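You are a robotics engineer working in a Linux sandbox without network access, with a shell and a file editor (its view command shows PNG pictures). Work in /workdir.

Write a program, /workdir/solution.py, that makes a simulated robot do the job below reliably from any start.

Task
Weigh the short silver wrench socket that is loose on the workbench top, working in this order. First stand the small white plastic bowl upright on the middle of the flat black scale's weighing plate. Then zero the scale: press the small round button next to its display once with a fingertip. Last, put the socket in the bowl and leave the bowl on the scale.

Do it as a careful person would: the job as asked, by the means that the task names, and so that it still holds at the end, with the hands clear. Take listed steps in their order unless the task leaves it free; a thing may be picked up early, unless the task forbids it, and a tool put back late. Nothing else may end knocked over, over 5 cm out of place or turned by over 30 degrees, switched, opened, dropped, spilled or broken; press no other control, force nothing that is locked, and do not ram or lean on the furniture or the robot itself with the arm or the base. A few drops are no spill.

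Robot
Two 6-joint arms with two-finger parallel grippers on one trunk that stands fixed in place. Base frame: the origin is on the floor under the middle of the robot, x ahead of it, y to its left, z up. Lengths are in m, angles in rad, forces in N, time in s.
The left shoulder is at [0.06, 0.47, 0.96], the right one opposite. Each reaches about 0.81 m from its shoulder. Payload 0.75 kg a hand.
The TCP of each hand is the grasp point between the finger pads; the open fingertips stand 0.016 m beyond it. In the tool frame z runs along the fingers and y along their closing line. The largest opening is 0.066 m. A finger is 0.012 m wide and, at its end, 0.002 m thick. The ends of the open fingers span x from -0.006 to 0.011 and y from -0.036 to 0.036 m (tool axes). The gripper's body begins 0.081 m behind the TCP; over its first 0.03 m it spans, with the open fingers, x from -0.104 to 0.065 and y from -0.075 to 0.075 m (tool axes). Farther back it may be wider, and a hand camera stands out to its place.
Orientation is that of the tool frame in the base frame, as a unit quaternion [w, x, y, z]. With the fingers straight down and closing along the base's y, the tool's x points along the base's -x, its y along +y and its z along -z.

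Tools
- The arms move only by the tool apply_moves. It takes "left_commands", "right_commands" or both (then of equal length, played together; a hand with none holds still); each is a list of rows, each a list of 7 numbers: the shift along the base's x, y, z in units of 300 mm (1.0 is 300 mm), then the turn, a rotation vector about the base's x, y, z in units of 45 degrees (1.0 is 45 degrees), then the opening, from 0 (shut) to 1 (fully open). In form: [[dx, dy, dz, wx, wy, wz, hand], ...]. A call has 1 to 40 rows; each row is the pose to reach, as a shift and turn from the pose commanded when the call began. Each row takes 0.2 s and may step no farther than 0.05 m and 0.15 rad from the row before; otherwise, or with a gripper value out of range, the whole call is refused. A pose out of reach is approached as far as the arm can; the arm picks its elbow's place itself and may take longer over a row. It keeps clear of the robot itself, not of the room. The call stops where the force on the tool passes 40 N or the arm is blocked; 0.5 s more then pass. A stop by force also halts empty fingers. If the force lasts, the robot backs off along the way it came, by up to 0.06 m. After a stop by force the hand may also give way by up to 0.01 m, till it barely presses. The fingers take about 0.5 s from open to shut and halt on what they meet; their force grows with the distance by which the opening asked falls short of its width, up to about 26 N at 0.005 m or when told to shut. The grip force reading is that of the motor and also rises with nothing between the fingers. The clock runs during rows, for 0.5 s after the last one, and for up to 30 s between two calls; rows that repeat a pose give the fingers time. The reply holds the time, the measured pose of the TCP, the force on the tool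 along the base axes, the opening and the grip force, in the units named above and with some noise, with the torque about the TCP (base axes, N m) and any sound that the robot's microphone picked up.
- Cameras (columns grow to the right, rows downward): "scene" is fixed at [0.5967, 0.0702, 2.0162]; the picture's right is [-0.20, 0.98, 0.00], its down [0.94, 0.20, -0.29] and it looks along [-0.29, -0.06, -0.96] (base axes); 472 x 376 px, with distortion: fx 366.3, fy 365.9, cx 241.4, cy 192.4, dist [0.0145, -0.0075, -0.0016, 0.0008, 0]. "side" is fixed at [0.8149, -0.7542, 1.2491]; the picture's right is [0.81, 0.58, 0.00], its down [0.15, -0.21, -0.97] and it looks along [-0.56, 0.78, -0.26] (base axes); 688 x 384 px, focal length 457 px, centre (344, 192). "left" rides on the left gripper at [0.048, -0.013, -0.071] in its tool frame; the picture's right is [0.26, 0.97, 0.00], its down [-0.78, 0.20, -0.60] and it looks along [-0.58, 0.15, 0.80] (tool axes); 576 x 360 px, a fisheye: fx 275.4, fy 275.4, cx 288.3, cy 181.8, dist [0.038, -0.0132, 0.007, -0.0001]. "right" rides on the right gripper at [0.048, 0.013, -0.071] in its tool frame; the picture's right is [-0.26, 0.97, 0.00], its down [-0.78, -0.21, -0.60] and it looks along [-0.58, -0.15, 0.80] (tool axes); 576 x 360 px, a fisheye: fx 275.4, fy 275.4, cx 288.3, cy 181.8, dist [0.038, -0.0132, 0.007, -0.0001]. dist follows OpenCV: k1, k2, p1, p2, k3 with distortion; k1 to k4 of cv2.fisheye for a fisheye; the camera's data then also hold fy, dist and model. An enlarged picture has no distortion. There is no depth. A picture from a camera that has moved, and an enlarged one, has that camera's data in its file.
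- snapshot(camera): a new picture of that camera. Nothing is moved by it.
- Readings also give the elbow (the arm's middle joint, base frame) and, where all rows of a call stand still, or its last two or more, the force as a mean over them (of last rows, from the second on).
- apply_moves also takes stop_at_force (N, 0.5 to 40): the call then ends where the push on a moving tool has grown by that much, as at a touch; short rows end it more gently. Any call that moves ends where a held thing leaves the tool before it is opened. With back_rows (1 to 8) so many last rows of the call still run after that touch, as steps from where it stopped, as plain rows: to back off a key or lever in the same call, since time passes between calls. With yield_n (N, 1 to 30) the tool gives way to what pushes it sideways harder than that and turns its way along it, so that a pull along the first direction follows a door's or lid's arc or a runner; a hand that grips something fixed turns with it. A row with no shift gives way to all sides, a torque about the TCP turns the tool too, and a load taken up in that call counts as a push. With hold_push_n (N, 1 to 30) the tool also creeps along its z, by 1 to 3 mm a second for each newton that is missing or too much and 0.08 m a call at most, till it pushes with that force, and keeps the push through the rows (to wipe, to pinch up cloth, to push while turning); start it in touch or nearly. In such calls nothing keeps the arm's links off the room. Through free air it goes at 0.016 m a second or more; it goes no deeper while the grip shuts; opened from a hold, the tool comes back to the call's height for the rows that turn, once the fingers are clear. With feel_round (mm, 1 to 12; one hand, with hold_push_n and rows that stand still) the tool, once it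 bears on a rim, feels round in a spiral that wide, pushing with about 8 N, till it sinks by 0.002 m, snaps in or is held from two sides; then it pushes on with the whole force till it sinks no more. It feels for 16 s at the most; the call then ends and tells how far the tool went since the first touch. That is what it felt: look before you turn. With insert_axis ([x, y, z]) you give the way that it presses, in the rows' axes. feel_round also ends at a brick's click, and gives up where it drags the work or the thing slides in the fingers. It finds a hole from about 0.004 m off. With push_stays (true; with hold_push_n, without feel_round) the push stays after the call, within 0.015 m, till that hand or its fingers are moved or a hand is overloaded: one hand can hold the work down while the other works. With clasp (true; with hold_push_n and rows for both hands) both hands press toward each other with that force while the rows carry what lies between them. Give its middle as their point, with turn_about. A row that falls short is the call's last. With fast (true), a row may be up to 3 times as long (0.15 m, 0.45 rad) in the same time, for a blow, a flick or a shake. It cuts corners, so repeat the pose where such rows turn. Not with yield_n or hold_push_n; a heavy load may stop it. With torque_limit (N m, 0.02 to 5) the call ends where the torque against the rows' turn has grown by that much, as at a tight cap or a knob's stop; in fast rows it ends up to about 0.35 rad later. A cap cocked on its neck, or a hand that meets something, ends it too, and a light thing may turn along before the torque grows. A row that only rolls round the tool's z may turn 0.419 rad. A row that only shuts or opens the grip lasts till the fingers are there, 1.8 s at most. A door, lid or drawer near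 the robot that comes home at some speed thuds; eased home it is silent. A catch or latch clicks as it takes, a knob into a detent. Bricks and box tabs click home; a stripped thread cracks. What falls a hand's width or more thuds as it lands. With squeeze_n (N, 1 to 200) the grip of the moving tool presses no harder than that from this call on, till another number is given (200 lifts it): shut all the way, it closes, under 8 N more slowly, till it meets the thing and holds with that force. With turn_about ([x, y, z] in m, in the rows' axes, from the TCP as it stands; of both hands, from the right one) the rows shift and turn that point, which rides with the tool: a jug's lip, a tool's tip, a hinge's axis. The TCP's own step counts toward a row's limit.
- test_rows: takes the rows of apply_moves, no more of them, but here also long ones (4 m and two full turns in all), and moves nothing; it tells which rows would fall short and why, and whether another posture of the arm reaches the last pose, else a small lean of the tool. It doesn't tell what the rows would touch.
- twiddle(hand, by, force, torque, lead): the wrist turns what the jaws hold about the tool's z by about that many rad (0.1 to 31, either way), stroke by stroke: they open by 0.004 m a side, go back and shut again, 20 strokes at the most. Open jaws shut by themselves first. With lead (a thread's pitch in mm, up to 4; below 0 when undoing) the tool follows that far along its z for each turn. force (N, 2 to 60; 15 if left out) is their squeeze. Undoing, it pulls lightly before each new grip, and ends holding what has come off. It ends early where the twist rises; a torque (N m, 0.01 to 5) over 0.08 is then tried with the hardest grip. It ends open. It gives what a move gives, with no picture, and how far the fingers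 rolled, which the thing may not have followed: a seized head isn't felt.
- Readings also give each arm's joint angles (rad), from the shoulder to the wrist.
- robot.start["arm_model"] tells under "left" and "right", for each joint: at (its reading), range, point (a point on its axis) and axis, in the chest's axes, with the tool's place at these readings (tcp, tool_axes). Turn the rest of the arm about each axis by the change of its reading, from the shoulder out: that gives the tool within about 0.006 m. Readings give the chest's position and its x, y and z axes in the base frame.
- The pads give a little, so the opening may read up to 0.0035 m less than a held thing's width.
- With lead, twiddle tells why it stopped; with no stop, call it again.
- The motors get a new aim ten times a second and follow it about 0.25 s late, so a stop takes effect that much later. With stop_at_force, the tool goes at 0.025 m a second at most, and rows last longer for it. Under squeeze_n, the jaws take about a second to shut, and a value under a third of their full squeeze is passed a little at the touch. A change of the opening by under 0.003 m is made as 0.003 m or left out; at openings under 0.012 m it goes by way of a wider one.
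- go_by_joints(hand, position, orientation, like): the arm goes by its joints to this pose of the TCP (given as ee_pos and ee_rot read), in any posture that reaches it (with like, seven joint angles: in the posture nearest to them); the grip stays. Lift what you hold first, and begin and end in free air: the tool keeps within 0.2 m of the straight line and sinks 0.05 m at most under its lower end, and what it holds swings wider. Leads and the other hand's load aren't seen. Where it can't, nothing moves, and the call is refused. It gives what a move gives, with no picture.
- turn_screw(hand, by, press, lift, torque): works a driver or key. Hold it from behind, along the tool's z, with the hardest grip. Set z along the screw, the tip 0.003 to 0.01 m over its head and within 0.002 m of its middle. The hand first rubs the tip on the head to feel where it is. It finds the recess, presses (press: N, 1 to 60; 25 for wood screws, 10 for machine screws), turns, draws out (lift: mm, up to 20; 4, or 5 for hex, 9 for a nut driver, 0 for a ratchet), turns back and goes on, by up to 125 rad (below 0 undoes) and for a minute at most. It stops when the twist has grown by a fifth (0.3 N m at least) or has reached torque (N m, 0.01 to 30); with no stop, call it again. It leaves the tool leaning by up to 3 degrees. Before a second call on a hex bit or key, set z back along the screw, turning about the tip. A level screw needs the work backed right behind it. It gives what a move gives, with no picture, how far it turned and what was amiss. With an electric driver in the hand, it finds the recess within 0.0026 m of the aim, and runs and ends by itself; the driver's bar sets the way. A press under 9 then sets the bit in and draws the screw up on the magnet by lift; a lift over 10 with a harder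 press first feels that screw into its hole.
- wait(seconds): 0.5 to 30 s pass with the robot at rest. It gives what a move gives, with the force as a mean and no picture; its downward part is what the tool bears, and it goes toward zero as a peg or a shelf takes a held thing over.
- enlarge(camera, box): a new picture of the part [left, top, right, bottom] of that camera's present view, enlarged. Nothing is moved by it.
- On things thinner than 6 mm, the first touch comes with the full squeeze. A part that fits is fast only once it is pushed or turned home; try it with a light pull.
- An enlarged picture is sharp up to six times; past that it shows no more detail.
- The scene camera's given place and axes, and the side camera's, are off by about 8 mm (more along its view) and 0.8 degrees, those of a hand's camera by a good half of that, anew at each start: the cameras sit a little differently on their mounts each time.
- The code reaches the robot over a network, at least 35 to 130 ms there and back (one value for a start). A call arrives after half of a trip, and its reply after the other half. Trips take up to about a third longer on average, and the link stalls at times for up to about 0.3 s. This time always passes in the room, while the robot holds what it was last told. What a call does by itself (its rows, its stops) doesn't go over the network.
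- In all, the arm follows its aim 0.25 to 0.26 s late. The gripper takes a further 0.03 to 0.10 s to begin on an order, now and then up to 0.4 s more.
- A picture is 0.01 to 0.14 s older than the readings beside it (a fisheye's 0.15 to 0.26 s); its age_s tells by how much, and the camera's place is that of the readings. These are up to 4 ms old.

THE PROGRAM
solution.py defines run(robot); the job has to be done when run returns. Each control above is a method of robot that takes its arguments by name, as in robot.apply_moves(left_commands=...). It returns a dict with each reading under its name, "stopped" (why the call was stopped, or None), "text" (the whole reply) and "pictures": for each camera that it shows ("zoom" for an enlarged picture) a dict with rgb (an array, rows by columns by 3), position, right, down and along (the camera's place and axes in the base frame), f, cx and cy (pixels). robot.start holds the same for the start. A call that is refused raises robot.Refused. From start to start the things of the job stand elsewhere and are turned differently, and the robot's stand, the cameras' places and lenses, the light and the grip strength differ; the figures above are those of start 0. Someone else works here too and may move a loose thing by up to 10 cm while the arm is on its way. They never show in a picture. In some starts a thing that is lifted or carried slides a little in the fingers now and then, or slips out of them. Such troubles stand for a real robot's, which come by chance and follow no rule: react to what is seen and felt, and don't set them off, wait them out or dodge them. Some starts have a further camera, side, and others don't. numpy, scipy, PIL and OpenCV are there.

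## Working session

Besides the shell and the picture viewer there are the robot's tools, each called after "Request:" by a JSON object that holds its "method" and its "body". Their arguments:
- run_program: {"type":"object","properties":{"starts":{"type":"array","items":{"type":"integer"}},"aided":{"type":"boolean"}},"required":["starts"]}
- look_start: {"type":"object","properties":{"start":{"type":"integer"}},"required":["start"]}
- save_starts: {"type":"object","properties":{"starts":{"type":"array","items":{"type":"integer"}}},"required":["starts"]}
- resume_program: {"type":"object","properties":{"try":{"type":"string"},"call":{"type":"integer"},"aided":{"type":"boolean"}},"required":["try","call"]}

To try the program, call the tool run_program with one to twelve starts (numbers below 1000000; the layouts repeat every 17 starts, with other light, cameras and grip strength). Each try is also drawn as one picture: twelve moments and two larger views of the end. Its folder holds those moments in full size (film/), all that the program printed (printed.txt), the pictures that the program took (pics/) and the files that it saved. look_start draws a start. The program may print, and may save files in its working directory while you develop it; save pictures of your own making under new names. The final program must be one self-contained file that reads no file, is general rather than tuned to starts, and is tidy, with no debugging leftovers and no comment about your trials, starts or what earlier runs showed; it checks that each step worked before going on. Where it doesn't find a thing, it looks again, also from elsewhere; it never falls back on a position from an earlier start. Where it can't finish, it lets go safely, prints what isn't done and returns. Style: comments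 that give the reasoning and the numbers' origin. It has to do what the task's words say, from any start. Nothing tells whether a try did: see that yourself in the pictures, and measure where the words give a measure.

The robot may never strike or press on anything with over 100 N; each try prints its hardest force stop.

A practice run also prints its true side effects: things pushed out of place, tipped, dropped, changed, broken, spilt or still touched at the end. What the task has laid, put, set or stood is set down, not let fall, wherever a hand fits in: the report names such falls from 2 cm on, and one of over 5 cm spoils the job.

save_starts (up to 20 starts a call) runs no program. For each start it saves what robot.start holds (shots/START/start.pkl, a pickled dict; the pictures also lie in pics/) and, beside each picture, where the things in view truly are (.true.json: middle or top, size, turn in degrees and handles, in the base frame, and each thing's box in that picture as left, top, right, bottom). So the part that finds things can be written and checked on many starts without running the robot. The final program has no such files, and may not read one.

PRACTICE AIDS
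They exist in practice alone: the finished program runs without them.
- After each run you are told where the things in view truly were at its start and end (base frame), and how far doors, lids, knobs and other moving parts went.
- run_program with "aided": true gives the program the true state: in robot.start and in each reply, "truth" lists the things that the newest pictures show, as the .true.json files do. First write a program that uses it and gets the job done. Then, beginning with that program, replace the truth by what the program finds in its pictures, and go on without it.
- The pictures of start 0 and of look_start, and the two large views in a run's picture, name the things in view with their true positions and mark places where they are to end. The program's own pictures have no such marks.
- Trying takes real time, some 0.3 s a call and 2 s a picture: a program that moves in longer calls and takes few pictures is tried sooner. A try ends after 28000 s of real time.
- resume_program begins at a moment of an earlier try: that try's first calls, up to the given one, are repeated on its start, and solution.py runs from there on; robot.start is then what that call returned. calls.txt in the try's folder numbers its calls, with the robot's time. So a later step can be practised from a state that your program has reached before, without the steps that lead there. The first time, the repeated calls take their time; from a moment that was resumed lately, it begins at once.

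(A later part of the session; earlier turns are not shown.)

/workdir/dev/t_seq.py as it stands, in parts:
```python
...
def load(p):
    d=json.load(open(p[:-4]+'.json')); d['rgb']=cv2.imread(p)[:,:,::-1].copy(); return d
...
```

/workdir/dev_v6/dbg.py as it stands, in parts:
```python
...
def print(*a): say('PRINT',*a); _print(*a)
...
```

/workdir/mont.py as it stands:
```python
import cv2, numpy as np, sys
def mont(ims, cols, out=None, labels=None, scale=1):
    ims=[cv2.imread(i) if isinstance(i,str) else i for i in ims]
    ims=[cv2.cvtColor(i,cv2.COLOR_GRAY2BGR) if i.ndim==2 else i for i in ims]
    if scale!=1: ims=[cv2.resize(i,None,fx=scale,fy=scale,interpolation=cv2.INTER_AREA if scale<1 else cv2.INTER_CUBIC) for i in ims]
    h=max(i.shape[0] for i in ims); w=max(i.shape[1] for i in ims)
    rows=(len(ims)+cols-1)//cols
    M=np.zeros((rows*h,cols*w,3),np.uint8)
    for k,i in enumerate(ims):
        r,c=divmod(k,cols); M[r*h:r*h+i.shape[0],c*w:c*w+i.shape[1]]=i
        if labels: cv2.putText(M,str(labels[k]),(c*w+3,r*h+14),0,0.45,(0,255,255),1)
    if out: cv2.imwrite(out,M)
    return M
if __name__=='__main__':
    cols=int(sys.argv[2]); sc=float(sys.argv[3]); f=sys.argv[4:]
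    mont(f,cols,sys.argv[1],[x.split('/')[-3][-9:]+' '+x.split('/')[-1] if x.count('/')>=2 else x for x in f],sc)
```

```bash
cd /workdir/runs/033_start99; ls; ls film; grep -n "^11[0-5]\b\|^ *11[0-5]" calls.txt | cut -c1-3000; cat /workdir/dev/p2_arm.py
```

```text
calls.txt
film
film.png
fit_006_scale.jpg
fit_009_bowl.jpg
fit_010_bowl.jpg
fit_010_bowlpr.jpg
fit_011_bowl.jpg
fit_011_bowlpr.jpg
fit_012_bowl.jpg
fit_012_bowlpr.jpg
fit_013_scale.jpg
fit_016_bowl.jpg
fit_017_bowl.jpg
fit_020_bowl.jpg
fit_025_bowl.jpg
fit_028_bowl.jpg
fit_029_scale.jpg
fit_031_scale.jpg
fit_033_scale.jpg
fit_036_bowl.jpg
fit_037_scale.jpg
fit_038_bowl.jpg
fit_044_bowl.jpg
fit_045_scale.jpg
fit_047_bowl.jpg
fit_049_scale.jpg
fit_050_scale.jpg
fit_053_bowl.jpg
fit_054_scale.jpg
fit_056_bowl.jpg
fit_058_scale.jpg
fit_059_scale.jpg
fit_062_scale.jpg
fit_063_bowl.jpg
fit_067_scale.jpg
fit_070_bowl.jpg
fit_071_scale.jpg
fit_074_socket.jpg
fit_079_socket.jpg
fit_080_socket.jpg
fit_083_socket.jpg
fit_088_socket.jpg
fit_091_socket.jpg
fit_097_bowl.jpg
fit_098_scale.jpg
fit_100_socket.jpg
fit_103_socket.jpg
fit_104_socket.jpg
fit_107_socket.jpg
fit_112_socket.jpg
fit_117_bowl.jpg
fit_118_scale.jpg
fit_120_socket.jpg
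fit_122_socket.jpg
fit_123_socket.jpg
fit_123_socketin.jpg
fit_123_socketly.jpg
fit_124_socket.jpg
fit_124_socketin.jpg
fit_124_socketly.jpg
fit_127_socket.jpg
fit_128_socket.jpg
fit_131_socket.jpg
fit_136_socket.jpg
fit_139_bowl.jpg
fit_139_bowlpr.jpg
fit_146_bowl.jpg
fit_147_scale.jpg
fit_149_socket.jpg
fit_152_socket.jpg
fit_153_socket.jpg
fit_156_socket.jpg
fit_161_socket.jpg
fit_164_bowl.jpg
fit_164_bowlpr.jpg
fit_171_bowl.jpg
fit_172_scale.jpg
fit_174_socket.jpg
fit_177_socket.jpg
fit_178_socket.jpg
fit_181_socket.jpg
fit_186_socket.jpg
fit_189_bowl.jpg
fit_189_bowlpr.jpg
fit_196_bowl.jpg
fit_197_scale.jpg
fit_199_socket.jpg
fit_202_socket.jpg
fit_203_socket.jpg
fit_206_bowl.jpg
fit_207_scale.jpg
fit_209_socket.jpg
fit_212_socket.jpg
fit_213_socket.jpg
fit_216_socket.jpg
fit_221_socket.jpg
fit_224_bowl.jpg
fit_224_bowlpr.jpg
fit_231_bowl.jpg
fit_232_scale.jpg
fit_235_bowl.jpg
fit_236_bowl.jpg
fit_239_bowl.jpg
fit_244_bowl.jpg
fit_247_bowl.jpg
fit_248_scale.jpg
fit_249_bowl.jpg
fit_255_bowl.jpg
fit_256_scale.jpg
fit_258_socket.jpg
fit_261_socket.jpg
fit_262_socket.jpg
fit_265_socket.jpg
fit_268_bowl.jpg
fit_269_scale.jpg
fit_271_socket.jpg
fit_274_socket.jpg
fit_275_socket.jpg
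fit_278_socket.jpg
fit_281_bowl.jpg
fit_282_scale.jpg
fit_284_socket.jpg
fit_287_socket.jpg
fit_288_socket.jpg
fit_291_socket.jpg
fit_294_bowl.jpg
fit_295_scale.jpg
fit_297_socket.jpg
fit_300_socket.jpg
fit_301_socket.jpg
fit_304_socket.jpg
fit_307_bowl.jpg
fit_308_scale.jpg
fit_310_socket.jpg
fit_313_socket.jpg
fit_314_socket.jpg
fit_317_socket.jpg
fit_320_bowl.jpg
fit_321_scale.jpg
fit_323_socket.jpg
fit_326_socket.jpg
fit_327_socket.jpg
fit_330_socket.jpg
lag.pkl
log.txt
pics
printed.txt
solution.py
views.pkl
00_0s.png
01_11s.png
02_46s.png
03_74s.png
04_94s.png
05_122s.png
06_154s.png
07_217s.png
08_269s.png
09_335s.png
10_460s.png
11_505s.png
110:110 149.1 s apply_moves
111:111 150.2 s wait
112:112 150.3 s snapshot
113:113 153.8 s apply_moves
114:114 155.0 s apply_moves
115:115 160.0 s apply_moves

# ----------------------------------------------------------------------------- the arms

FULL_OPENING = 0.066
EASY_SPAN = 0.58    # shoulder to wrist; the straight arm's is 0.606
ALONG_FOREARM = np.array([[0.0, 0, 1], [0, 1, 0], [-1, 0, 0]])  # tool axes with a straight wrist


class Arm:
    """One arm. All poses given to it or taken from it are in the frame of the survey;
    `shift` and `skew` hold how the hand truly lies against what its motors read."""

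    def __init__(self, robot, side):
        self.robot, self.side = robot, side
        model = robot.start["arm_model"][side]
        joints = np.array(model["point"])
        self.shoulder = joints[1] + robot.start["chest position"]
        self.upper = np.linalg.norm(joints[3] - joints[1])
        self.fore = np.linalg.norm(joints[5] - joints[3])
        self.reach = np.linalg.norm(np.array(model["tcp"]) - joints[5])
        self.shift, self.skew = np.zeros(3), np.eye(3)
        self.take(robot.start)
        self.restart(self.read, False)
        self.opening = self.width

    def restart(self, command, anchored):
        """`command` is the pose that the next rows count from, `aim` where the joints are meant to be."""
        self.command, self.anchored = command, anchored
        self.aim, self.way = self.inverse(self.bent(self.read, 0.2)), np.zeros(6)

    def take(self, reply):
        w, x, y, z = reply[self.side + "_ee_rot"]
        self.read = Pose(reply[self.side + "_ee_pos"], Rotation.from_quat([x, y, z, w]).as_matrix())
        self.width = reply[self.side + "_width"]
        self.angles = [float(a) for a in reply[self.side + "_joint angles"]]

    @property
    def pose(self):
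        return self.to_true(self.read)

    def to_true(self, read):
        return Pose(read.p + self.shift, self.skew @ read.R)

    def to_read(self, pose):
        return Pose(pose.p - self.shift, self.skew.T @ pose.R)

    def inverse(self, read):
        """Waist, upper arm's elevation, elbow's bend and the three wrist angles (elbow up)."""
        wrist = read.p - self.reach * read.R[:, 2] - self.shoulder
        span = np.linalg.norm(wrist)
        waist = bearing(wrist)
        at_shoulder, at_wrist = (
            np.arccos(np.clip((a * a + span * span - b * b) / (2 * a * span), -1, 1))
            for a, b in ((self.upper, self.fore), (self.fore, self.upper)))
        rise, bend = np.arctan2(wrist[2], flat(wrist)) + at_shoulder, at_shoulder + at_wrist
        m = (rot_z(waist) @ rot_y(bend - rise)).T @ read.R @ ALONG_FOREARM.T
        return np.array([waist, rise, bend, np.arctan2(m[1, 0], -m[2, 0]),
                         np.arccos(np.clip(m[0, 0], -1, 1)), np.arctan2(m[0, 1], m[0, 2])])

    def forward(self, q):
        upper, fore = rot_z(q[0]) @ rot_y(-q[1]), rot_z(q[0]) @ rot_y(q[2] - q[1])
        R = fore @ rot_x(q[3]) @ rot_y(q[4]) @ rot_x(q[5]) @ ALONG_FOREARM
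        return Pose(self.shoulder + self.upper * upper[:, 0] + self.fore * fore[:, 0]
                    + self.reach * R[:, 2], R)

    def bent(self, read, bend):
        """Drawn toward the shoulder until the elbow is bent by at least so much."""
        wrist = read.p - self.reach * read.R[:, 2] - self.shoulder
        span = (self.upper + self.fore) * np.cos(bend / 2)
        return read.shifted(-unit(wrist) * max(0.0, np.linalg.norm(wrist) - span))

    def joints(self, pose):
        return self.inverse(self.bent(self.to_read(pose), 0.2))

    def wrist(self, pose):
        """The wrist's centre, from the shoulder."""
        read = self.to_read(pose)
        return read.p - self.reach * read.R[:, 2] - self.shoulder

    def reaches(self, pose, bend=0.35):
        """Within the joints' ranges with some room, and the elbow bent by at least so much."""
        q = self.inverse(self.to_read(pose))
        return bool(bend <= q[2] < 2.4 and abs(q[3]) < 1.6 and 0.25 < q[4] < 2.1
                    and abs(q[5]) < 2.8)

    def strain(self, pose):
        """A cost for planning: the last centimetres of reach and a twisted wrist are avoided."""
        q = self.joints(pose)
        return (60 * max(0.0, np.linalg.norm(self.wrist(pose)) - EASY_SPAN)
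                + 0.3 * abs(q[3]) + 0.1 * abs(q[5]))

    def above(self, pose, height):
        """That much higher, and drawn back as far as the reach asks."""
        wrist = self.wrist(pose)
        span = max(np.linalg.norm(wrist), EASY_SPAN)
        out = min(flat(wrist), np.sqrt(max(span ** 2 - (wrist[2] + height) ** 2, 0.01)))
        return pose.shifted(unit(wrist * [1, 1, 0]) * (out - flat(wrist)) + height * UP)

    def lag(self, q):
        """How far the joints come to rest from their commands (fitted to their readings). Gravity
        pulls them down, and friction holds each back against the `way` it turned last. At the
        shoulder both grow with the reach, and come to as much as 3 cm at the tool. A nearly
        straight elbow hangs low whichever way it turned."""
        out = self.upper * np.cos(q[1]) + self.fore * np.cos(q[1] - q[2])
        elbow = 0.008 * min(q[2], 1.0)
        sag = np.array([0, -0.055 * out, 0.014 - elbow, 0, 0, 0])
        return sag - self.way * [0.003, 0.045 * out, elbow, 0.0015, 0.005, 0.002]

    def follow(self, path):
        """Runs through joint values, a row each, sent ahead by the lag. The first row only takes
        up the friction; otherwise the elbow would start before the shoulder, and the tool dip.
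        An elbow that is not to turn is left slack, so that its friction does not read as force."""
        ways, turned = [self.way * [1, 1, 0, 1, 1, 1]], self.aim
        for q in path:
            moves = np.abs(q - turned) > 0.002
            ways.append(np.where(moves, np.sign(q - turned), ways[-1]))
            turned = np.where(moves, q, turned)
        goals = []
        for q, self.way in zip([self.aim, *path], [ways[1], *ways[1:]]):
            goals.append(self.bent(self.forward(q - self.lag(q)), 0.1))
        self.aim = path[-1]
        self.send(goals)
        if not self.anchored:       # reading and lag tell the commanded pose to a few millimetres
            self.aim = self.joints(self.pose)
            self.command = self.forward(self.aim - self.lag(self.aim))

    def send(self, goals):
        """Sends commanded poses as rows, in as many rows and calls as the limits need."""
        poses, last = [], self.command
        for goal in goals:
            parts = int(last.distance(goal) / 0.042) + 1
            poses += [last.toward(goal, (k + 1) / parts) for k in range(parts)]
            last = goal
        grip = float(np.clip(self.opening / FULL_OPENING, 0, 1))
        while poses:
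            rows = []
            for pose in poses[:40]:
                turn = rot_vector(pose.R @ self.command.R.T)
                if np.linalg.norm(turn) > 2.4:
                    break
                rows.append([*((pose.p - self.command.p) / 0.3).tolist(),
                             *(turn / (np.pi / 4)).tolist(), grip])
            reply = self.robot.apply_moves(**{self.side + "_commands": rows})
            self.take(reply)
            if reply["stopped"]:
                self.restart(self.read, False)
                why = reply["stopped"].split(";")[0]
                raise (Overload if "force" in why else Trouble)(f"the {self.side} arm was {why}")
            short = re.search(r"out of reach.*?row (\d+)", reply["text"])    # such a row is a call's last
            done = int(short.group(1)) if short else len(rows)
            self.command, poses = poses[done - 1], poses[done:]
            self.anchored &= not short

    def anchor(self, pose):
        """Rows count from the commanded pose, which no reading tells; a goal given outright does."""
        goal = self.to_read(pose)
        x, y, z, w = Rotation.from_matrix(goal.R).as_quat().tolist()
        reply = self.robot.go_by_joints(hand=self.side, position=goal.p.tolist(),
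                                        orientation=[w, x, y, z], like=self.angles)
        self.take(reply)
        self.restart(self.read if reply["stopped"] else goal, not reply["stopped"])

    def glide(self, poses, step, resumes=2):
        """Through poses by about `step` metres a row, starting and ending gently. Near full stretch
        the elbow turns far for little way, so a radian of it counts as a quarter of a metre.
        There the joints' friction alone reads as 35 to 40 N, so such a stop is not final at once."""
        joints = np.array([self.aim, *map(self.joints, poses)])
        gone = np.cumsum([0] + [max(self.forward(a).distance(self.forward(b)), 0.25 * abs(b - a)[2], 1e-9)
                                for a, b in zip(joints, joints[1:])])
        t = np.linspace(0, 1, int(1.3 * gone[-1] / step) + 3)[1:]
        marks = gone[-1] * (t - 0.3 * np.sin(2 * np.pi * t) / (2 * np.pi))
        try:
            self.follow(np.column_stack([np.interp(marks, gone, q) for q in joints.T]))
        except Overload:
            if not resumes or self.aim[2] > 0.7:
                raise
            passed = int(np.argmin([self.pose.distance(pose) for pose in poses])) + 1
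            self.glide(poses[passed:] or poses[-1:], step, resumes - 1)
            self.glide(poses[-1:], step, 0)     # the commanded pose was not known the first time

    def move(self, goal, step=0.012):
        """A short way; over some centimetres the joints' own path is straight to a millimetre."""
        self.glide([goal], step)

    def rise(self, height, step=0.012):
        """From the aim, not from the reading, so that a stretched arm rises by its shoulder alone."""
        self.move(self.above(self.to_true(self.forward(self.aim)), height), step)

    def settle(self, goal, within):
        """Aims beyond a pose by what the friction has left of the way to it."""
        miss = goal.p - self.pose.p
        if np.linalg.norm(miss) > within:
            self.move(goal.shifted(0.7 * miss))

    def grip(self, opening):
        self.opening = opening
        self.send([self.command] * 2)
```

```bash
cd /workdir/dev; cat p5_room.py; cat dbg.py
```

```text
# ----------------------------------------------------------------------------- the room

# Where things are looked for: the part of a standing-height bench that the arms can reach.
REACHABLE, REACHABLE_HALF = np.array([0.55, 0.0, 0.9]), (0.3, 0.65)
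CADDY_WALL, CADDY_HANDLE = 0.11, 0.19   # heights of the red tool caddy, the one tall neighbour
EMPTY = 0.0006                          # shut fingers read 0; on the bowl's wall, 1.5 to 5 mm
MOVED = 0.008                           # two looks at a thing that stays agree within 3 mm
CLUTTER = 0.035                         # hammers, pliers and the socket are lower than this


class Room:
    """Where things are, as the scene camera has it. Its frame is the frame of the survey."""

    def __init__(self, robot):
        self.robot = robot
        self.hands = [Hand(robot, side, self) for side in ("left", "right")]
        self.whole = View(robot.start["pictures"]["scene"])
        self.scale = self.bowl = self.caddy = self.before = None
        self.bench = REACHABLE[2]

    def view(self, about=None, half=None):
        """A new picture from above: all of it, or enlarged to `half` metres round a point."""
        if about is None:
            view = self.whole = View(self.robot.snapshot(camera="scene")["pictures"]["scene"])
        else:
            limit = np.array(self.whole.rgb.shape[1::-1])
            size = min(2 * half * self.whole.pixels_per_metre(about), limit.min())
            corner = np.clip(self.whole.project(about) - size / 2, 0, limit - size)
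            box = [int(v) for v in (*corner, *(corner + size))]
            view = View(self.robot.enlarge(camera="scene", box=box)["pictures"]["zoom"])
        for hand in self.hands:
            hand.hide(view)
        return view

    def top(self, kind, point):
        """How high the top of such a thing is when it stands there."""
        raised = (kind is not SCALE and self.scale is not None
                  and np.all(np.abs(self.scale.local(point)[:2]) < SCALE_HALF))
        return self.bench + kind.height + SCALE_HEIGHT * (0.5 if kind is PROPPED else raised)

    def stood(self, thing, view):
        """Size tells distance to a few per cent only, so a thing is slid along the line of
        sight until it stands on what is under it. The bench is where the scale was first seen."""
        if self.scale is None:
            self.bench = thing.p[2] - SCALE_HEIGHT
        p = view.at_height(thing.p, self.top(thing.kind, thing.p))
        return Thing(p, rot_z(bearing(thing.R[:, 0])), thing.kind, thing.score)

    def cover_bowl(self, view, kind, margin=0.005):
        """Marks what the bowl hides in a picture in which something else is looked for."""
        if self.bowl is not None and kind not in BOWLS:
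            view.cover(self.bowl.at(BOWL_POINTS), margin)
        return view

    def check(self, kinds, guess, half):
        """A close look for a thing round a guess."""
        view = self.cover_bowl(self.view(guess.p, kinds[0].radius + half + 0.02), kinds[0])
        return locate(kinds, view, guess, half)

    def moved(self, thing):
        """Whether a thing has left its place; None where an arm hides too much of that."""
        kind = thing.kind
        view = self.cover_bowl(self.view(thing.p, kind.radius + 0.04), kind)
        seen = kind.locate(view, thing, 0.02, seen=0.2)
        if seen is not None:
            return flat(self.stood(seen, view).p - thing.p) > MOVED
        return kind.in_view(view, thing) > 0.27 or None

    def likely(self, view, kind, middle, half):
        """The places of a stretch of the bench that look most like a thing."""
        turns, sizes = (spins(0, 350, 10), (0.94, 1.0, 1.06)) if kind is SCALE else (kind.turns, (1.0,))
        return search(view, kind.model, Pose([*middle[:2], self.bench + kind.height]), half,
                      np.clip(kind.radius / 20, 0.002, 0.006), UP, turns, sizes, 4)

    def changes(self, view):
        """The places where the bench looks most unlike it did in the picture `before`.
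        The grain makes a difference of 10 grey levels, a socket on light wood one of 40."""
        frame = Pose([*REACHABLE[:2], self.bench + SOCKET_HEIGHT])
        now, seen, points = view.plane(frame, REACHABLE_HALF, 0.004)
        then, was_seen, _ = self.before.plane(frame, REACHABLE_HALF, 0.004)
        change = now - then - cv2.GaussianBlur(now - then, (0, 0), 5)       # the arms' shadows are broad
        change = cv2.GaussianBlur((change ** 2).sum(axis=2) * (seen & was_seen), (0, 0), 2.5)
        return [Pose(points[i, j]) for i, j in summits(change, 11, 4) if change[i, j] > 20 ** 2]

    def find(self, kinds, guess):
        """Looks where the thing was, where something has changed, and all over the bench.
        A fallen socket's outlines are plain ones, so it counts only where something has changed."""
        distinct = [kind for kind in kinds if kind not in FALLEN]
        thing = guess and self.check(distinct, guess, 0.03)
        if thing is None:
            view = self.cover_bowl(self.view(), kinds[0])
            if kinds is SOCKETS and self.before is not None:
                thing = surest(self.check(kinds, place, 0.02) for place in self.changes(view))
            thing = thing or convincing(self.check(distinct, place, 0.015)
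                                        for place in self.likely(view, kinds[0], REACHABLE, REACHABLE_HALF))
        return thing and self.stood(thing, self.whole)

    def bowl_filled(self):
        """The empty bowl's floor is blank. The socket's gleams and hole make steep edges over
        some 400 square millimetres, and a tenth of that counts."""
        floor = Pose(self.bowl.at([0, 0, BOWL_FLOOR + SOCKET_RADIUS - BOWL_HEIGHT]))
        rgb, seen, points = self.view(self.bowl.p, 0.09).plane(floor, (0.04, 0.04), 0.001)
        through = self.whole.at_height(points, self.bowl.p[2]) - self.bowl.p
        seen &= np.linalg.norm(through, axis=2) < RIM - 0.007       # not behind the rim
        seen &= np.linalg.norm(points - floor.p, axis=2) < 0.036
        slope = np.hypot(*np.gradient(cv2.GaussianBlur(np.log(rgb.mean(axis=2) + 15), (0, 0), 0.7)))
        return np.sum(slope[seen] > 0.12) > 40

    def map_caddy(self):
        """The caddy's footprint is what looks red both at bench height and at its wall's top."""
        view, red, anywhere = self.view(), True, False
        for height in (0.0, CADDY_WALL):
            rgb, seen, points = view.plane(Pose([*REACHABLE[:2], self.bench + height]), (0.5, 0.8), 0.005)
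            r, g, b = np.moveaxis(rgb, 2, 0)
            here = seen & (r > 1.8 * g + 15) & (g - b < 0.2 * (r - b))     # redder than any wood
            here = ndimage.binary_fill_holes(ndimage.binary_closing(here, iterations=3))
            red, anywhere = red & (here | ~seen), anywhere | here
        parts, count = ndimage.label(ndimage.binary_opening(red & anywhere, iterations=4))
        if count:
            cells = points[parts == 1 + np.argmax(np.bincount(parts.ravel())[1:])][:, :2]
            self.caddy = ConvexHull(cells).equations

    def gap(self, points, clutter=0.0):
        """How far each point is from the bench, the scale, the caddy and the standing bowl.
        On the way (with `clutter`, a height) the bowl counts as solid and 2 cm broader."""
        height = points[..., 2] - self.bench
        gap = height - clutter
        if self.scale is not None:
            p = self.scale.local(points)
            gap = np.minimum(gap, np.maximum((np.abs(p[..., :2]) - SCALE_HALF).max(-1), p[..., 2]))
        if self.caddy is not None:
            outside = (points[..., :2] @ self.caddy[:, :2].T + self.caddy[:, 2]).max(-1)
            gap = np.minimum(gap, np.maximum(outside, height - CADDY_WALL))
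            gap = np.minimum(gap, np.maximum(outside + 0.07, height - CADDY_HANDLE))
        if self.bowl is not None:
            p = self.bowl.local(points)
            solid = np.maximum(np.hypot(p[..., 0], p[..., 1]) - RIM - 0.02, p[..., 2])
            gap = np.minimum(gap, solid if clutter else wall_gap(p))
        return gap


def wall_gap(points):
    """The distance of points in the bowl's frame from its wall, which is 3 mm thick."""
    p = np.stack([np.hypot(points[..., 0], points[..., 1]) - RIM + 0.0015, points[..., 2]], -1)
    wall = np.array([FOOT - RIM, -BOWL_HEIGHT])
    along = np.clip(p @ wall / (wall @ wall), 0, 1)
    return np.linalg.norm(p - along[..., None] * wall, axis=-1) - 0.0015


class Hand(Arm):
    """An arm with its camera, its shape and what it holds."""

    def __init__(self, robot, side, room):
        super().__init__(robot, side)
        self.room = room
        self.mount = None               # the camera in the tool frame
        self.mount_match = 0.0          # how well the fingers' outlines bear that out
        self.load = np.empty((0, 3))    # points of the held thing in the tool frame
        self.origin = None              # where that was gripped
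        self.adjusted = False
        self.calibrate(robot.start["pictures"][side])

    def points(self, width=None):
        width = max(self.width, self.opening) if width is None else width
        return np.vstack([hand_points(self.side, width), self.load])

    def hide(self, view):
        """Marks what this arm hides from the scene camera."""
        tool, q = self.pose, self.inverse(self.read)
        points = hand_points(self.side, self.width)
        for part in (points[:, 0] > -0.04, (points[:, 0] < -0.03) & (points[:, 2] < -0.08)):
            view.cover(tool.at(points[part]))
        base = self.shoulder + self.shift
        elbow = base + self.upper * (rot_z(q[0]) @ rot_y(-q[1]))[:, 0]
        links = [base, elbow, base + self.wrist(tool), tool.at([0, 0, -0.12])]
        ball = 0.04 * unit(list(itertools.product((-1, 1), repeat=3)))
        for a, b in zip(links, links[1:]):
            view.cover(np.vstack([a + ball, b + ball]))

    def picture(self):
        self.take(self.robot.wait(seconds=0.5))     # the picture lags the arm by a quarter second
        return self.robot.snapshot(camera=self.side)["pictures"][self.side]

    def calibrate(self, picture):
        """The camera sits up to a centimetre off its given place; the open fingers show where."""
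        given = self.read.inverse() @ View.given(picture)
        view, model, tool = View(picture, given), finger_model(self.width), Pose([0, 0, 0])
        guesses = search(view, model, tool, (0.014, 0.014), 0.0007, sizes=np.linspace(0.86, 1.14, 8))
        fit = max((Fit(view, model, guess, 0.002, 0.0004, (0.005, 0.008), tool) for guess in guesses),
                  key=lambda fit: fit.score)
        if fit.match >= self.mount_match:
            self.mount, self.mount_match = fit.pose.inverse() @ given, fit.match

    def view(self):
        picture = self.picture()
        view = View(picture, self.pose @ self.mount)
        for sign in (-1, 1):
            corners = self.pose.at(finger_corners(FINGER, self.width, sign))
            for section in zip(corners, corners[1:]):
                view.cover(np.vstack(section), 0.02)
        return view

    def adjust(self, seen, known):
        """Takes the difference between a thing as this hand saw it and as it is known to stand
        for the hand's own error, and returns the thing. The scale tells the hand's whole turn,
        the bowl its tilt; but 8 degrees are more than a hand is off by, so then the bowl leans."""
        tool, turn, p, R = self.pose.p, np.eye(3), known.p, known.R
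        if seen.kind is SCALE:
            turn = known.R @ seen.R.T
        elif seen.kind in SOCKETS:
            R = rot_z(bearing(seen.R[:, 0]))
        elif angle(seen.R[:, 2], known.R[:, 2]) < np.radians(8):
            turn = align(seen.R[:, 2], known.R[:, 2])
        else:
            p, R = self.room.whole.at_height(p, self.room.top(PROPPED, p)), seen.R
        self.skew = turn @ self.skew
        self.shift, self.adjusted = self.shift + p - (tool + turn @ (seen.p - tool)), True
        for hand in self.room.hands:    # most of the shift is the scene camera's error, which both share
            hand.shift = hand.shift if hand.adjusted else self.shift
        return Thing(p, R, seen.kind)

    def follow(self, path):
        super().follow(path)
        self.check_load()

    def check_load(self):
        if len(self.load) and self.width < EMPTY:
            raise Trouble(f"the {self.side} hand has lost what it held")

    def release(self, opening):
        self.load, self.origin = np.empty((0, 3)), None
        self.grip(min(opening, FULL_OPENING))

    def travel(self, goal, step=0.035):
        """To a pose by the joints' direct way, lifted only as far as it takes to keep 3 cm clear of
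        everything, so that a load which slips has no long fall. Near the ends it keeps what
        clearance they have."""
        points, clutter = self.points(), 0.02 if len(self.load) else CLUTTER
        direct = [self.to_true(self.forward(q)) for q in np.linspace(self.aim, self.joints(goal), 25)]

        def gap(pose):
            return self.room.gap(pose.at(points), clutter).min()

        levels, ends = [], [(end.p, gap(end)) for end in (direct[0], goal)]
        for pose in direct:
            wanted = min(0.03, *(clear + 0.4 * flat(pose.p - p) for p, clear in ends))
            blocked = [lift for lift in np.arange(0, 0.25, 0.005)
                       if gap(self.above(pose, lift)) < wanted - 0.003]
            levels.append(pose.p[2] + max(blocked, default=-0.005) + 0.005)
        gone = np.cumsum([0] + [a.distance(b) for a, b in zip(direct, direct[1:])])
        levels = np.max(levels - 1.2 * np.abs(gone[:, None] - gone), axis=1)    # no steeper than 50 degrees
        lifted = [self.above(pose, level - pose.p[2]) for pose, level in zip(direct, levels)]
        self.glide([*lifted, goal], step)

    def park(self, outward=0.0):
        """High up in front of its own shoulder, out of the scene camera's way."""
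        heading = outward * np.sign(self.shoulder[1])
        goal = self.to_true(Pose(self.shoulder + rot_z(heading) @ [0.2, 0, 0.2], leaning(heading, 0)))
        if self.pose.distance(goal) > 0.03:
            self.travel(goal)
        if not self.anchored:
            self.anchor(goal)


# ---- DEV WRAPPER
import pickle, traceback, time, os
_OUT=open('log.txt','w'); _T={}; _F0={}; _N=[0]; _clock=[0]; _VIEWS=[]
np.set_printoptions(linewidth=200,suppress=True,precision=1)
def say(*a): _OUT.write('%5.1f '%_clock[0]+' '.join(str(x) for x in a)+'\n'); _OUT.flush()
_print=print
def print(*a): say('PRINT',*a); _print(*a)
class _R:
    def __init__(s,r): s.r=r; s.start=r.start; s.Refused=r.Refused; s.note(r.start)
    def note(s,d):
        _clock[0]=d.get('clock',_clock[0]); _F0.update({k:d[k+'_contact_force'] for k in ('left','right') if k+'_contact_force' in d})
        for t in d.get('truth') or []:
            o=_T.get(t['name']); _T[t['name']]=t
            if o and 'centre' in o and np.linalg.norm(np.array(t['centre'])-o['centre'])>0.003: say('    TRUE',t['name'],np.array(t['centre'])*1e3,'by',(np.array(t['centre'])-o['centre'])*1e3,'tilt',t.get('tilt'),'yaw',t.get('yaw'))
    def __getattr__(s,n):
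        f=getattr(s.r,n)
        def g(**k):
            d=f(**k); s.note(d); _N[0]+=1
            if d.get('stopped') or 'short' in d['text'] or 'sound' in d['text']: say('CALL',_N[0],n,d.get('stopped'),[l for l in d['text'].split('\n') if 'short' in l or 'sound' in l])
            for p in (d.get('pictures') or {}).values(): p['call']=_N[0]; p['truth']=dict(_T); _VIEWS.append(p)
            return d
        return g
def _truth(kind):
    t=_T.get({'bowl':'plastic bowl','socket':'socket','scale':'parts scale'}[kind.name])
    return None if t is None else (np.array(t['centre'])+[0,0,kind.height/2],t.get('tilt'))
_fits=[]; _Fi=Fit.__init__
def _fi(s,*a,**k): _Fi(s,*a,**k); _fits.append(s)
Fit.__init__=_fi
_loc=Kind.locate; _LOC=[]
def _locate(s,view,guess,half,*a,**k):
    del _fits[:]; r=(_sl if s is LYING else _loc)(s,view,guess,half,*a,**k); t=_truth(s)
    F=sorted(_fits,key=lambda f:-f.score); f=next((f for f in F if r and np.array_equal(f.pose.p,r.p)),F[0])
    say('  locate#%d'%_N[0],s.name+{INVERTED:'-in',LYING:'-ly',PROPPED:'-pr'}.get(s,''),'hand' if view.model=='fisheye' else 'scene','OK' if r else 'NONE','seen %.2f match %.2f'%(f.seen,f.match),'-guess',(f.pose.p-guess.p)*1e3,'tilt %.1f'%np.degrees(angle(f.pose.R[:,2],UP)),*(('-true',(f.pose.p-t[0])*1e3,t[1]) if t else ()))
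    im=view.rgb[:,:,::-1].astype(np.uint8).copy()
    W=f.pose.at(s.model(f.pose.local(view.camera.p)).points)
    for p,h in zip(view.project(W),view.sees(W)): cv2.circle(im,tuple(np.rint(np.clip(p,-999,9999)*8).astype(int).tolist()),10,(0,255,0) if h else (0,0,255),-1,cv2.LINE_AA,3)
    cv2.imwrite('fit_%03d_%s.jpg'%(_N[0],s.name+{INVERTED:'in',LYING:'ly',PROPPED:'pr'}.get(s,'')),im)
    _LOC.append(dict(call=_N[0],kind=s.name,camera=(view.camera.p,view.camera.R),covers=list(view.covers),guess=(guess.p,guess.R),half=half,a=a,k=k,found=r and (r.p,r.R)))
    return r
Kind.locate=_locate
_sloc=Streaked.locate
class _FF: pass
def _sl(s,view,guess,half,seen=None,**k):
    m=s.match; s.match=-9; r=_sloc(s,view,guess,half,seen=-1); s.match=m
    f=_FF(); f.pose=Pose(r.p,r.R); f.seen=s.in_view(view,r); f.match=r.score/max(np.sqrt(f.seen),1e-3); f.score=r.score; _fits.append(f)
    return r if f.match>=s.match and f.seen>=(seen or s.seen) else None
Streaked.locate=lambda s,*a,**k: _locate(s,*a,**k)
def _wrap(c,n,after):
    f=getattr(c,n)
    def g(s,*a,**k):
        r=f(s,*a,**k); after(s,r,*a,**k); return r
    setattr(c,n,g)
def _qd(s,g):
    q=s.joints(g); return 'lean %.0f bend %.2f'%(np.degrees(angle(g.R[:,2],-UP)),q[2])
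_wrap(Arm,'glide',lambda s,r,p,*a: say('  move#%d'%_N[0],s.side[0],'to',p[-1].p*1e3,_qd(s,p[-1]),'err',(s.pose.p-p[-1].p)*1e3,'F',np.array(_F0.get(s.side)),'w %.4f'%s.width))
_wrap(Arm,'settle',lambda s,r,g,*a: say('  settle',(s.pose.p-g.p)*1e3))
_wrap(Arm,'grip',lambda s,r,o: say('  grip',o,s.width))
_wrap(Hand,'calibrate',lambda s,r,p: say('calib',s.side,'%.2f'%s.mount_match))
_wrap(Hand,'adjust',lambda s,r,*a: say('  adjust',s.side[0],s.shift*1e3,np.degrees(rot_vector(s.skew))))
_wrap(Room,'find',lambda s,r,k,g=None: say('find',k[0].name,r and r.p*1e3))
_wrap(Room,'map_caddy',lambda s,r: say('caddy',s.caddy is not None and (s.scale.p[:2]@s.caddy[:,:2].T+s.caddy[:,2]).max()*1e3))
_wrap(Job,'bowl_stands',lambda s,r,*a: say('off centre',r,(s.room.bowl.p-s.room.scale.at(PLATE))[:2]*1e3))
_wrap(Room,'moved',lambda s,r,t: say('  moved?',t.kind.name,r))
_wrap(Job,'relay',lambda s,r,so,c,o: say('relay %.4f'%c,r and r.p*1e3))
_wrap(Room,'bowl_filled',lambda s,r: say('filled',r))
def _cnt(a,b): say('  count',a,b); return a
_sz=shows_zero
def shows_zero(v,s): r=_sz(v,s); say('  zero?',r); return r
_ch=cheapest
def cheapest(o,w=None):
    t=time.time(); r=_ch(o,w)
    if w: say('plan',w,[x.side if isinstance(x,Hand) else round(float(x),4) for x in r if not isinstance(x,Pose)],'%.1fs'%(time.time()-t))
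    return r
_LAG=[]
_wrap(Arm,'follow',lambda s,r,path: _LAG.append((s.side,False,len(s.load),s.anchored,s.inverse(s.command),s.inverse(s.read),s.way.copy(),np.array(path))))
_run=run
def run(robot):
    try: _run(_R(robot))
    except Exception: print(traceback.format_exc())
    say('END',_N[0],'calls',len(_VIEWS),'pictures')
    pickle.dump((_VIEWS,_LOC),open('views.pkl','wb')); pickle.dump(_LAG,open('lag.pkl','wb'))
```

```bash
cd /workdir/runs/033_start99; python3 /workdir/mont.py /workdir/m.png 3 0.8 fit_112_socket.jpg fit_122_socket.jpg fit_127_socket.jpg fit_131_socket.jpg fit_136_socket.jpg fit_265_socket.jpg; cat printed.txt | head -30
python3 - <<'E'
import pickle,sys,numpy as np
np.set_printoptions(precision=3,suppress=True,linewidth=200)
L=pickle.load(open('lag.pkl','rb'))
print(len(L))
E
```

```text
Trouble: the scale has been moved.
Trouble: the left arm was stopped in row 11 (left hand): the held thing left the tool.
Trouble: the bowl is not where it was.
Trouble: the bowl is not where it was.
Trouble: the bowl is not where it was.
Trouble: the socket has been moved.
Trouble: the bowl is not where it was.
Trouble: the socket is not where it was.
Trouble: the socket is not where it was.
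Trouble: the socket is not where it was.
Trouble: the socket is not where it was.
Trouble: the socket is not where it was.
Trouble: the socket is not where it was.
Not done: putting the socket in the bowl.
112
```

View /workdir/m.png

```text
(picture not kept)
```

```bash
cd /workdir/dev; cat p4_things.py
```

```text
# ----------------------------------------------------------------------------- the things
# Sizes in metres, measured in enlarged pictures.

# The scale's frame: middle of its top, x from the display toward the weighing plate.
SCALE_HALF, SCALE_CORNER, SCALE_HEIGHT = np.array([0.11, 0.085]), 0.016, 0.018
DISPLAY, DISPLAY_HALF = np.array([-0.086, 0.0, 0.0005]), np.array([0.012, 0.030])
BUTTON = np.array([-0.086, -0.0545, 0.003])
PLATE = np.array([0.018, 0.0, 0.0])     # the middle of what the display's strip leaves free
# The bowl's and the socket's frames: middle of the top, z up.
RIM, FOOT, BOWL_HEIGHT, BOWL_FLOOR = 0.065, 0.043, 0.076, 0.004
WALL_LEAN = np.arctan2(RIM - FOOT, BOWL_HEIGHT)
SOCKET_RADIUS, SOCKET_HEIGHT = 0.013, 0.028
HEXAGON, SQUARE, HEXAGON_DEPTH = 0.0099, 0.0067, 0.016      # its two holes, from middle to corner

ANY = (0, 0, 0)
DARKER, BRIGHTER = (-0.33, -0.34, -0.33), (0.33, 0.34, 0.33)
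LESS_BLUE = (0, 0, -1)      # wood, the red caddy and the black plate all have little blue
WARMER = (1, 0, -0.7)        # wood beside the plate, but not the gleam on the plate's bevel


def scale_outline():
    x, y = SCALE_HALF
    c, d = SCALE_CORNER, 0.293 * SCALE_CORNER
    sides = [strokes([a, b], 0.011, closed=False) for a, b in (
        ([x, c - y, 0], [x, y - c, 0]), ([x - c, y, 0], [c - x, y, 0]),
        ([-x, y - c, 0], [-x, c - y, 0]), ([c - x, -y, 0], [x - c, -y, 0]))]
    signs = np.array([[1, 1, 0], [-1, 1, 0], [-1, -1, 0], [1, -1, 0]])
    sides.append((signs * [x - d, y - d, 0], np.cross(UP, signs)))
    outline = np.vstack([s[0] for s in sides]) - 0.002 * UP, np.vstack([s[1] for s in sides])
    display = strokes(DISPLAY + signs * [*DISPLAY_HALF, 0], 0.005)
    return Edges((*outline, WARMER), (*display, DARKER))


SCALE_EDGES = scale_outline()


def scale_model(eye):
    return SCALE_EDGES


def bowl_model(eye):
    """The rim and, where the camera sees the wall from outside, the wall's outline."""
    rim, along = circle(RIM, 0, 72)
    limit = (RIM + eye[2] * np.tan(WALL_LEAN)) / max(flat(eye), 1e-6)
    outside = unit(rim) @ unit([eye[0], eye[1], 0]) > limit
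    parts = [(rim[~outside], along[~outside], LESS_BLUE)]
    if outside.sum() > 3:
        parts.append((rim[outside], along[outside], ANY))
        for sign in (-1, 1):
            side = rot_z(bearing(eye) + sign * np.arccos(np.clip(limit, -1, 1)))[:, 0]
            ends = [RIM * side, FOOT * side - BOWL_HEIGHT * UP]
            parts.append((*strokes(ends[::-sign], 0.009, closed=False), LESS_BLUE))
    return Edges(*parts)


def socket_model(eye):
    """The top with its hexagon, and what shows through that of the square hole under it.
    The top mirrors the wooden ceiling, and may be lighter or darker than the bench."""
    square, along = strokes(circle(SQUARE, -HEXAGON_DEPTH, 4)[0], 0.003)
    through = square + (eye - square) * HEXAGON_DEPTH / (eye[2] + HEXAGON_DEPTH)
    shows = np.hypot(*through[:, :2].T) < 0.75 * HEXAGON
    return Edges((*circle(SOCKET_RADIUS - 0.0002, 0, 24), ANY), (square[shows], along[shows], BRIGHTER),
                 (*strokes(circle(HEXAGON, 0, 6)[0], 0.0026), BRIGHTER))


def inverted_model(eye):
    """The socket's other end: a face with a chamfer of 1.2 mm, and the square hole."""
    return Edges((*circle(SOCKET_RADIUS - 0.0012, 0, 24), ANY),
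                 (*strokes(circle(SQUARE, 0, 4)[0], 0.0024), BRIGHTER))


def lying_model(eye):
    """The socket on its side, its axis along x. Chrome mirrors the bench, so only the band that
    mirrors the room shows, as lengthwise streaks: 50 degrees to each side of the mid-way to the eye."""
    middle = 0.5 * np.arctan2(eye[1], eye[2] + SOCKET_RADIUS)

    def skin(x, a):
        return np.column_stack(np.broadcast_arrays(
            x, SOCKET_RADIUS * np.sin(middle + a), SOCKET_RADIUS * (np.cos(middle + a) - 1)))

    a, x = np.radians(np.linspace(-45, 45, 12)), 0.4 * SOCKET_HEIGHT * np.linspace(-1, 1, 6)
    ends = [(skin(end, a), skin(end, a + 0.01) - skin(end, a), ANY)
            for end in (-SOCKET_HEIGHT / 2, SOCKET_HEIGHT / 2)]
    streaks = [(skin(x, sign * side), np.tile([1, 0, 0], (len(x), 1)), ANY)
               for side in degrees(18, 52, 17) for sign in (-1, 1)]
    return Edges(*ends, *streaks)


BOWL_POINTS = np.vstack([circle(RIM, 0, 24)[0], circle(FOOT, -BOWL_HEIGHT, 24)[0]])
SOCKET_POINTS = np.vstack([circle(SOCKET_RADIUS, z, 12)[0] for z in (0, -SOCKET_HEIGHT)])
LYING_POINTS = (SOCKET_POINTS + SOCKET_HEIGHT / 2 * UP) @ rot_y(np.pi / 2).T - SOCKET_RADIUS * UP
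SCALE_POINTS = np.vstack([SCALE_EDGES.points, SCALE_EDGES.points * [1, 1, 0] - SCALE_HEIGHT * UP])


class Thing(Pose):
    """A thing's pose, with the way it stands and how well that fitted the picture."""

    def __init__(self, p, R, kind, score=0.0):
        super().__init__(p, R)
        self.kind, self.score = kind, score


class Kind:
    """A thing to look for, standing in one way: its model, points of its body, how closely its
    outline is known (m), and what shares of that must be in view and must lie on edges."""

    def __init__(self, name, model, points, tolerance, seen, match, turns=UNTURNED):
        self.name, self.model, self.points, self.turns = name, model, points, turns
        self.lean = np.hypot(*turns[:, :2].T).max()
        self.tolerance, self.seen, self.match = tolerance, seen, match
        self.radius, self.height = np.hypot(*points[:, :2].T).max(), -points[:, 2].min()

    def in_view(self, view, pose):
        """The share of its outlines that a picture would show if the thing stood there."""
        return view.sees(pose.at(self.model(pose.local(view.camera.p)).points)).mean()

    def locate(self, view, guess, half, tilt=0.02, depth=0.02, seen=None):
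        """The best fit within `half` of a guess, whose tilt (rad) and height (m) may be off
        by about so much; None where nothing fits."""
        share = depth / np.linalg.norm(guess.p - view.camera.p)
        sizes = 1 + share * np.linspace(-1, 1, 2 * int(share / 0.04 + 0.5) + 1) if share > 0.02 else [1]
        cell = max(1.5 * self.tolerance, 0.8 / view.pixels_per_metre(guess.p), half / 90)
        spread = max(depth, 0.01), tilt + 0.3 * self.lean
        fits = [Fit(view, self.model, pose, 5 * self.tolerance, self.tolerance, spread)
                for pose in search(view, self.model, guess, (half, half), cell, UP, self.turns, sizes)]
        return surest(Thing(fit.pose.p, fit.pose.R, self, fit.score) for fit in fits
                      if fit.match >= self.match and fit.seen >= (seen or self.seen))


class Streaked(Kind):
    """Streaks lie anywhere and tell no size, so such a thing is only slid along at the guess's
    height. Its middle is nearly blank: three quarters of the full score are a perfect match."""

    def locate(self, view, guess, half, seen=None, **_):
        cell = max(self.tolerance, 0.8 / view.pixels_per_metre(guess.p))
        (pose, score), = search(view, self.model, guess, (half, half), cell, UP, self.turns, count=1).items()
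        share = self.in_view(view, pose)
        match = (score - UNDECIDED * (1 - share)) / max(share, 0.1) / 0.75
        if match < self.match or share < (seen or self.seen):
            return None
        return Thing(pose.p, pose.R, self, match * np.sqrt(share))


def surest(things):
    return max(filter(None, things), default=None, key=lambda thing: thing.score - thing.kind.match)


def convincing(things):
    """Where nothing tells the place beforehand, a part of some other thing's outline may fit
    by chance. So a fit has to be well above the mark, or else the best of all and well in view."""
    fair = []
    for thing in filter(None, things):
        if thing.score > thing.kind.match + 0.15:
            return thing
        if thing.score > 0.8 * thing.kind.match:
            fair.append(thing)
    return surest(fair)


def locate(kinds, *where, **doubts):
    """Tries the ways that a thing may stand, the likeliest first."""
    return next(filter(None, (kind.locate(*where, **doubts) for kind in kinds)), None)


SCALE = Kind("scale", scale_model, SCALE_POINTS, 0.0012, 0.35, 0.75, spins(-3, 3, 3))
BOWL = Kind("bowl", bowl_model, BOWL_POINTS, 0.0015, 0.3, 0.75)
# With its foot caught on the scale's edge, a bowl leans by 12 to 23 degrees.
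PROPPED = Kind("bowl", bowl_model, BOWL_POINTS, 0.0015, 0.3, 0.75, circle(0.3, 0, 8)[0])
SOCKET = Kind("socket", socket_model, SOCKET_POINTS, 0.0006, 0.6, 0.62, spins(0, 170, 10))
# After a fall, the socket may stand on its other end or lie on its side.
INVERTED = Kind("socket", inverted_model, SOCKET_POINTS, 0.0006, 0.6, 0.68, spins(0, 80, 10))
LYING = Streaked("socket", lying_model, LYING_POINTS, 0.001, 0.6, 0.58, spins(-90, 80, 10))
FALLEN = (INVERTED, LYING)
SCALES, BOWLS, SOCKETS = (SCALE,), (BOWL, PROPPED), (SOCKET, *FALLEN)


def shows_zero(view, scale):
    """Whether the display reads "0 g"; None where it cannot be read."""
    rgb, seen, _ = view.plane(Pose(scale.at(DISPLAY), scale.R), DISPLAY_HALF - 0.0015, 0.0004)
    grey = rgb.mean(axis=2)
    ink = grey < 0.5 * (np.percentile(grey, 75) + np.percentile(grey, 2))
    columns, count = ndimage.label(ink.sum(axis=0) >= 4)
    if not seen.all() or not 0.05 < ink.mean() < 0.45 or count < 2:
        return None
    digits = ink[:, np.argmax(columns == 2):]      # the "g" comes first, seen from the right
    rows, columns = (np.flatnonzero(digits.sum(axis=k) >= 3) for k in (1, 0))
    if len(rows) == 0 or len(columns) == 0:
        return None
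    digits = digits[rows[0]:rows[-1] + 1, columns[0]:columns[-1] + 1]
    height, width = digits.shape
    # A lone nought is narrower than high, with a hollow through most of its height.
    hollow = not digits[height // 4:height - height // 4, width // 2].any()
    return bool(0.5 * height < width < 0.9 * height and hollow)


# The hand in its tool frame. A finger's sections from its end back: z, least and most x,
# and how far its inner and outer face stand out from the opening.
FINGER = np.array([[0.016, -0.0012, 0.0083, 0.0, 0.003], [-0.02, -0.0139, 0.0161, 0.0033, 0.0173],
                   [-0.033, -0.023, 0.021, 0.005, 0.025], [-0.043, -0.027, 0.030, 0.006, 0.028],
                   [-0.052, -0.029, 0.030, 0.007, 0.030], [-0.058, -0.021, 0.021, 0.007, 0.030],
                   [-0.074, -0.021, 0.021, 0.007, 0.030]])
TIP = np.array([0.0035, 0.0, 0.016])    # the middle of the shut fingers' end


def finger_corners(sections, width, sign):
    return np.array([[[x, sign * (width / 2 + y), z] for x in (least, most) for y in (inner, outer)]
                     for z, least, most, inner, outer in sections])


def finger_model(width):
    """The ends of the open fingers as the hand's camera sees them."""
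    parts = []
    for sign in (-1, 1):
        corners = finger_corners(FINGER[:2], width, sign)
        for line in (corners[:, 3], corners[:, 0], corners[0, [0, 2]]):
            parts.append((*strokes(line, 0.0016, closed=False), ANY))
    edges = Edges(*parts)
    return lambda eye: edges


def hand_points(side, width):
    """Points 4 mm apart on those edges of a hand that can meet something first."""
    camera = 0.015 if side == "right" else -0.015
    wires = [finger_corners(FINGER, width, sign)[:, k] for sign in (-1, 1) for k in (1, 3)]
    wires += [[[x, -0.078, z], [x, 0.078, z]] for x in (-0.019, 0, 0.019) for z in (-0.074, -0.102)]
    wires += [[[x, -0.03, -0.098], [x, 0.03, -0.098]] for x in (-0.036, 0.036)]
    wires += [[[0.02, y, -0.084], [0.046, y, -0.081], [0.057, y, -0.071], [0.068, y, -0.083]]
              for y in (camera - 0.008, camera + 0.008)]        # the hand's camera
    wires += [[[-0.037, y, -0.118], [-0.06, y, -0.12], [-0.105, y, -0.099], [-0.115, y, -0.122]]
              for y in (-0.028, 0, 0.028)]                      # the box on the back of the hand
    return np.vstack([np.vstack([wire, strokes(wire, 0.004, closed=False)[0]]) for wire in wires])
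```

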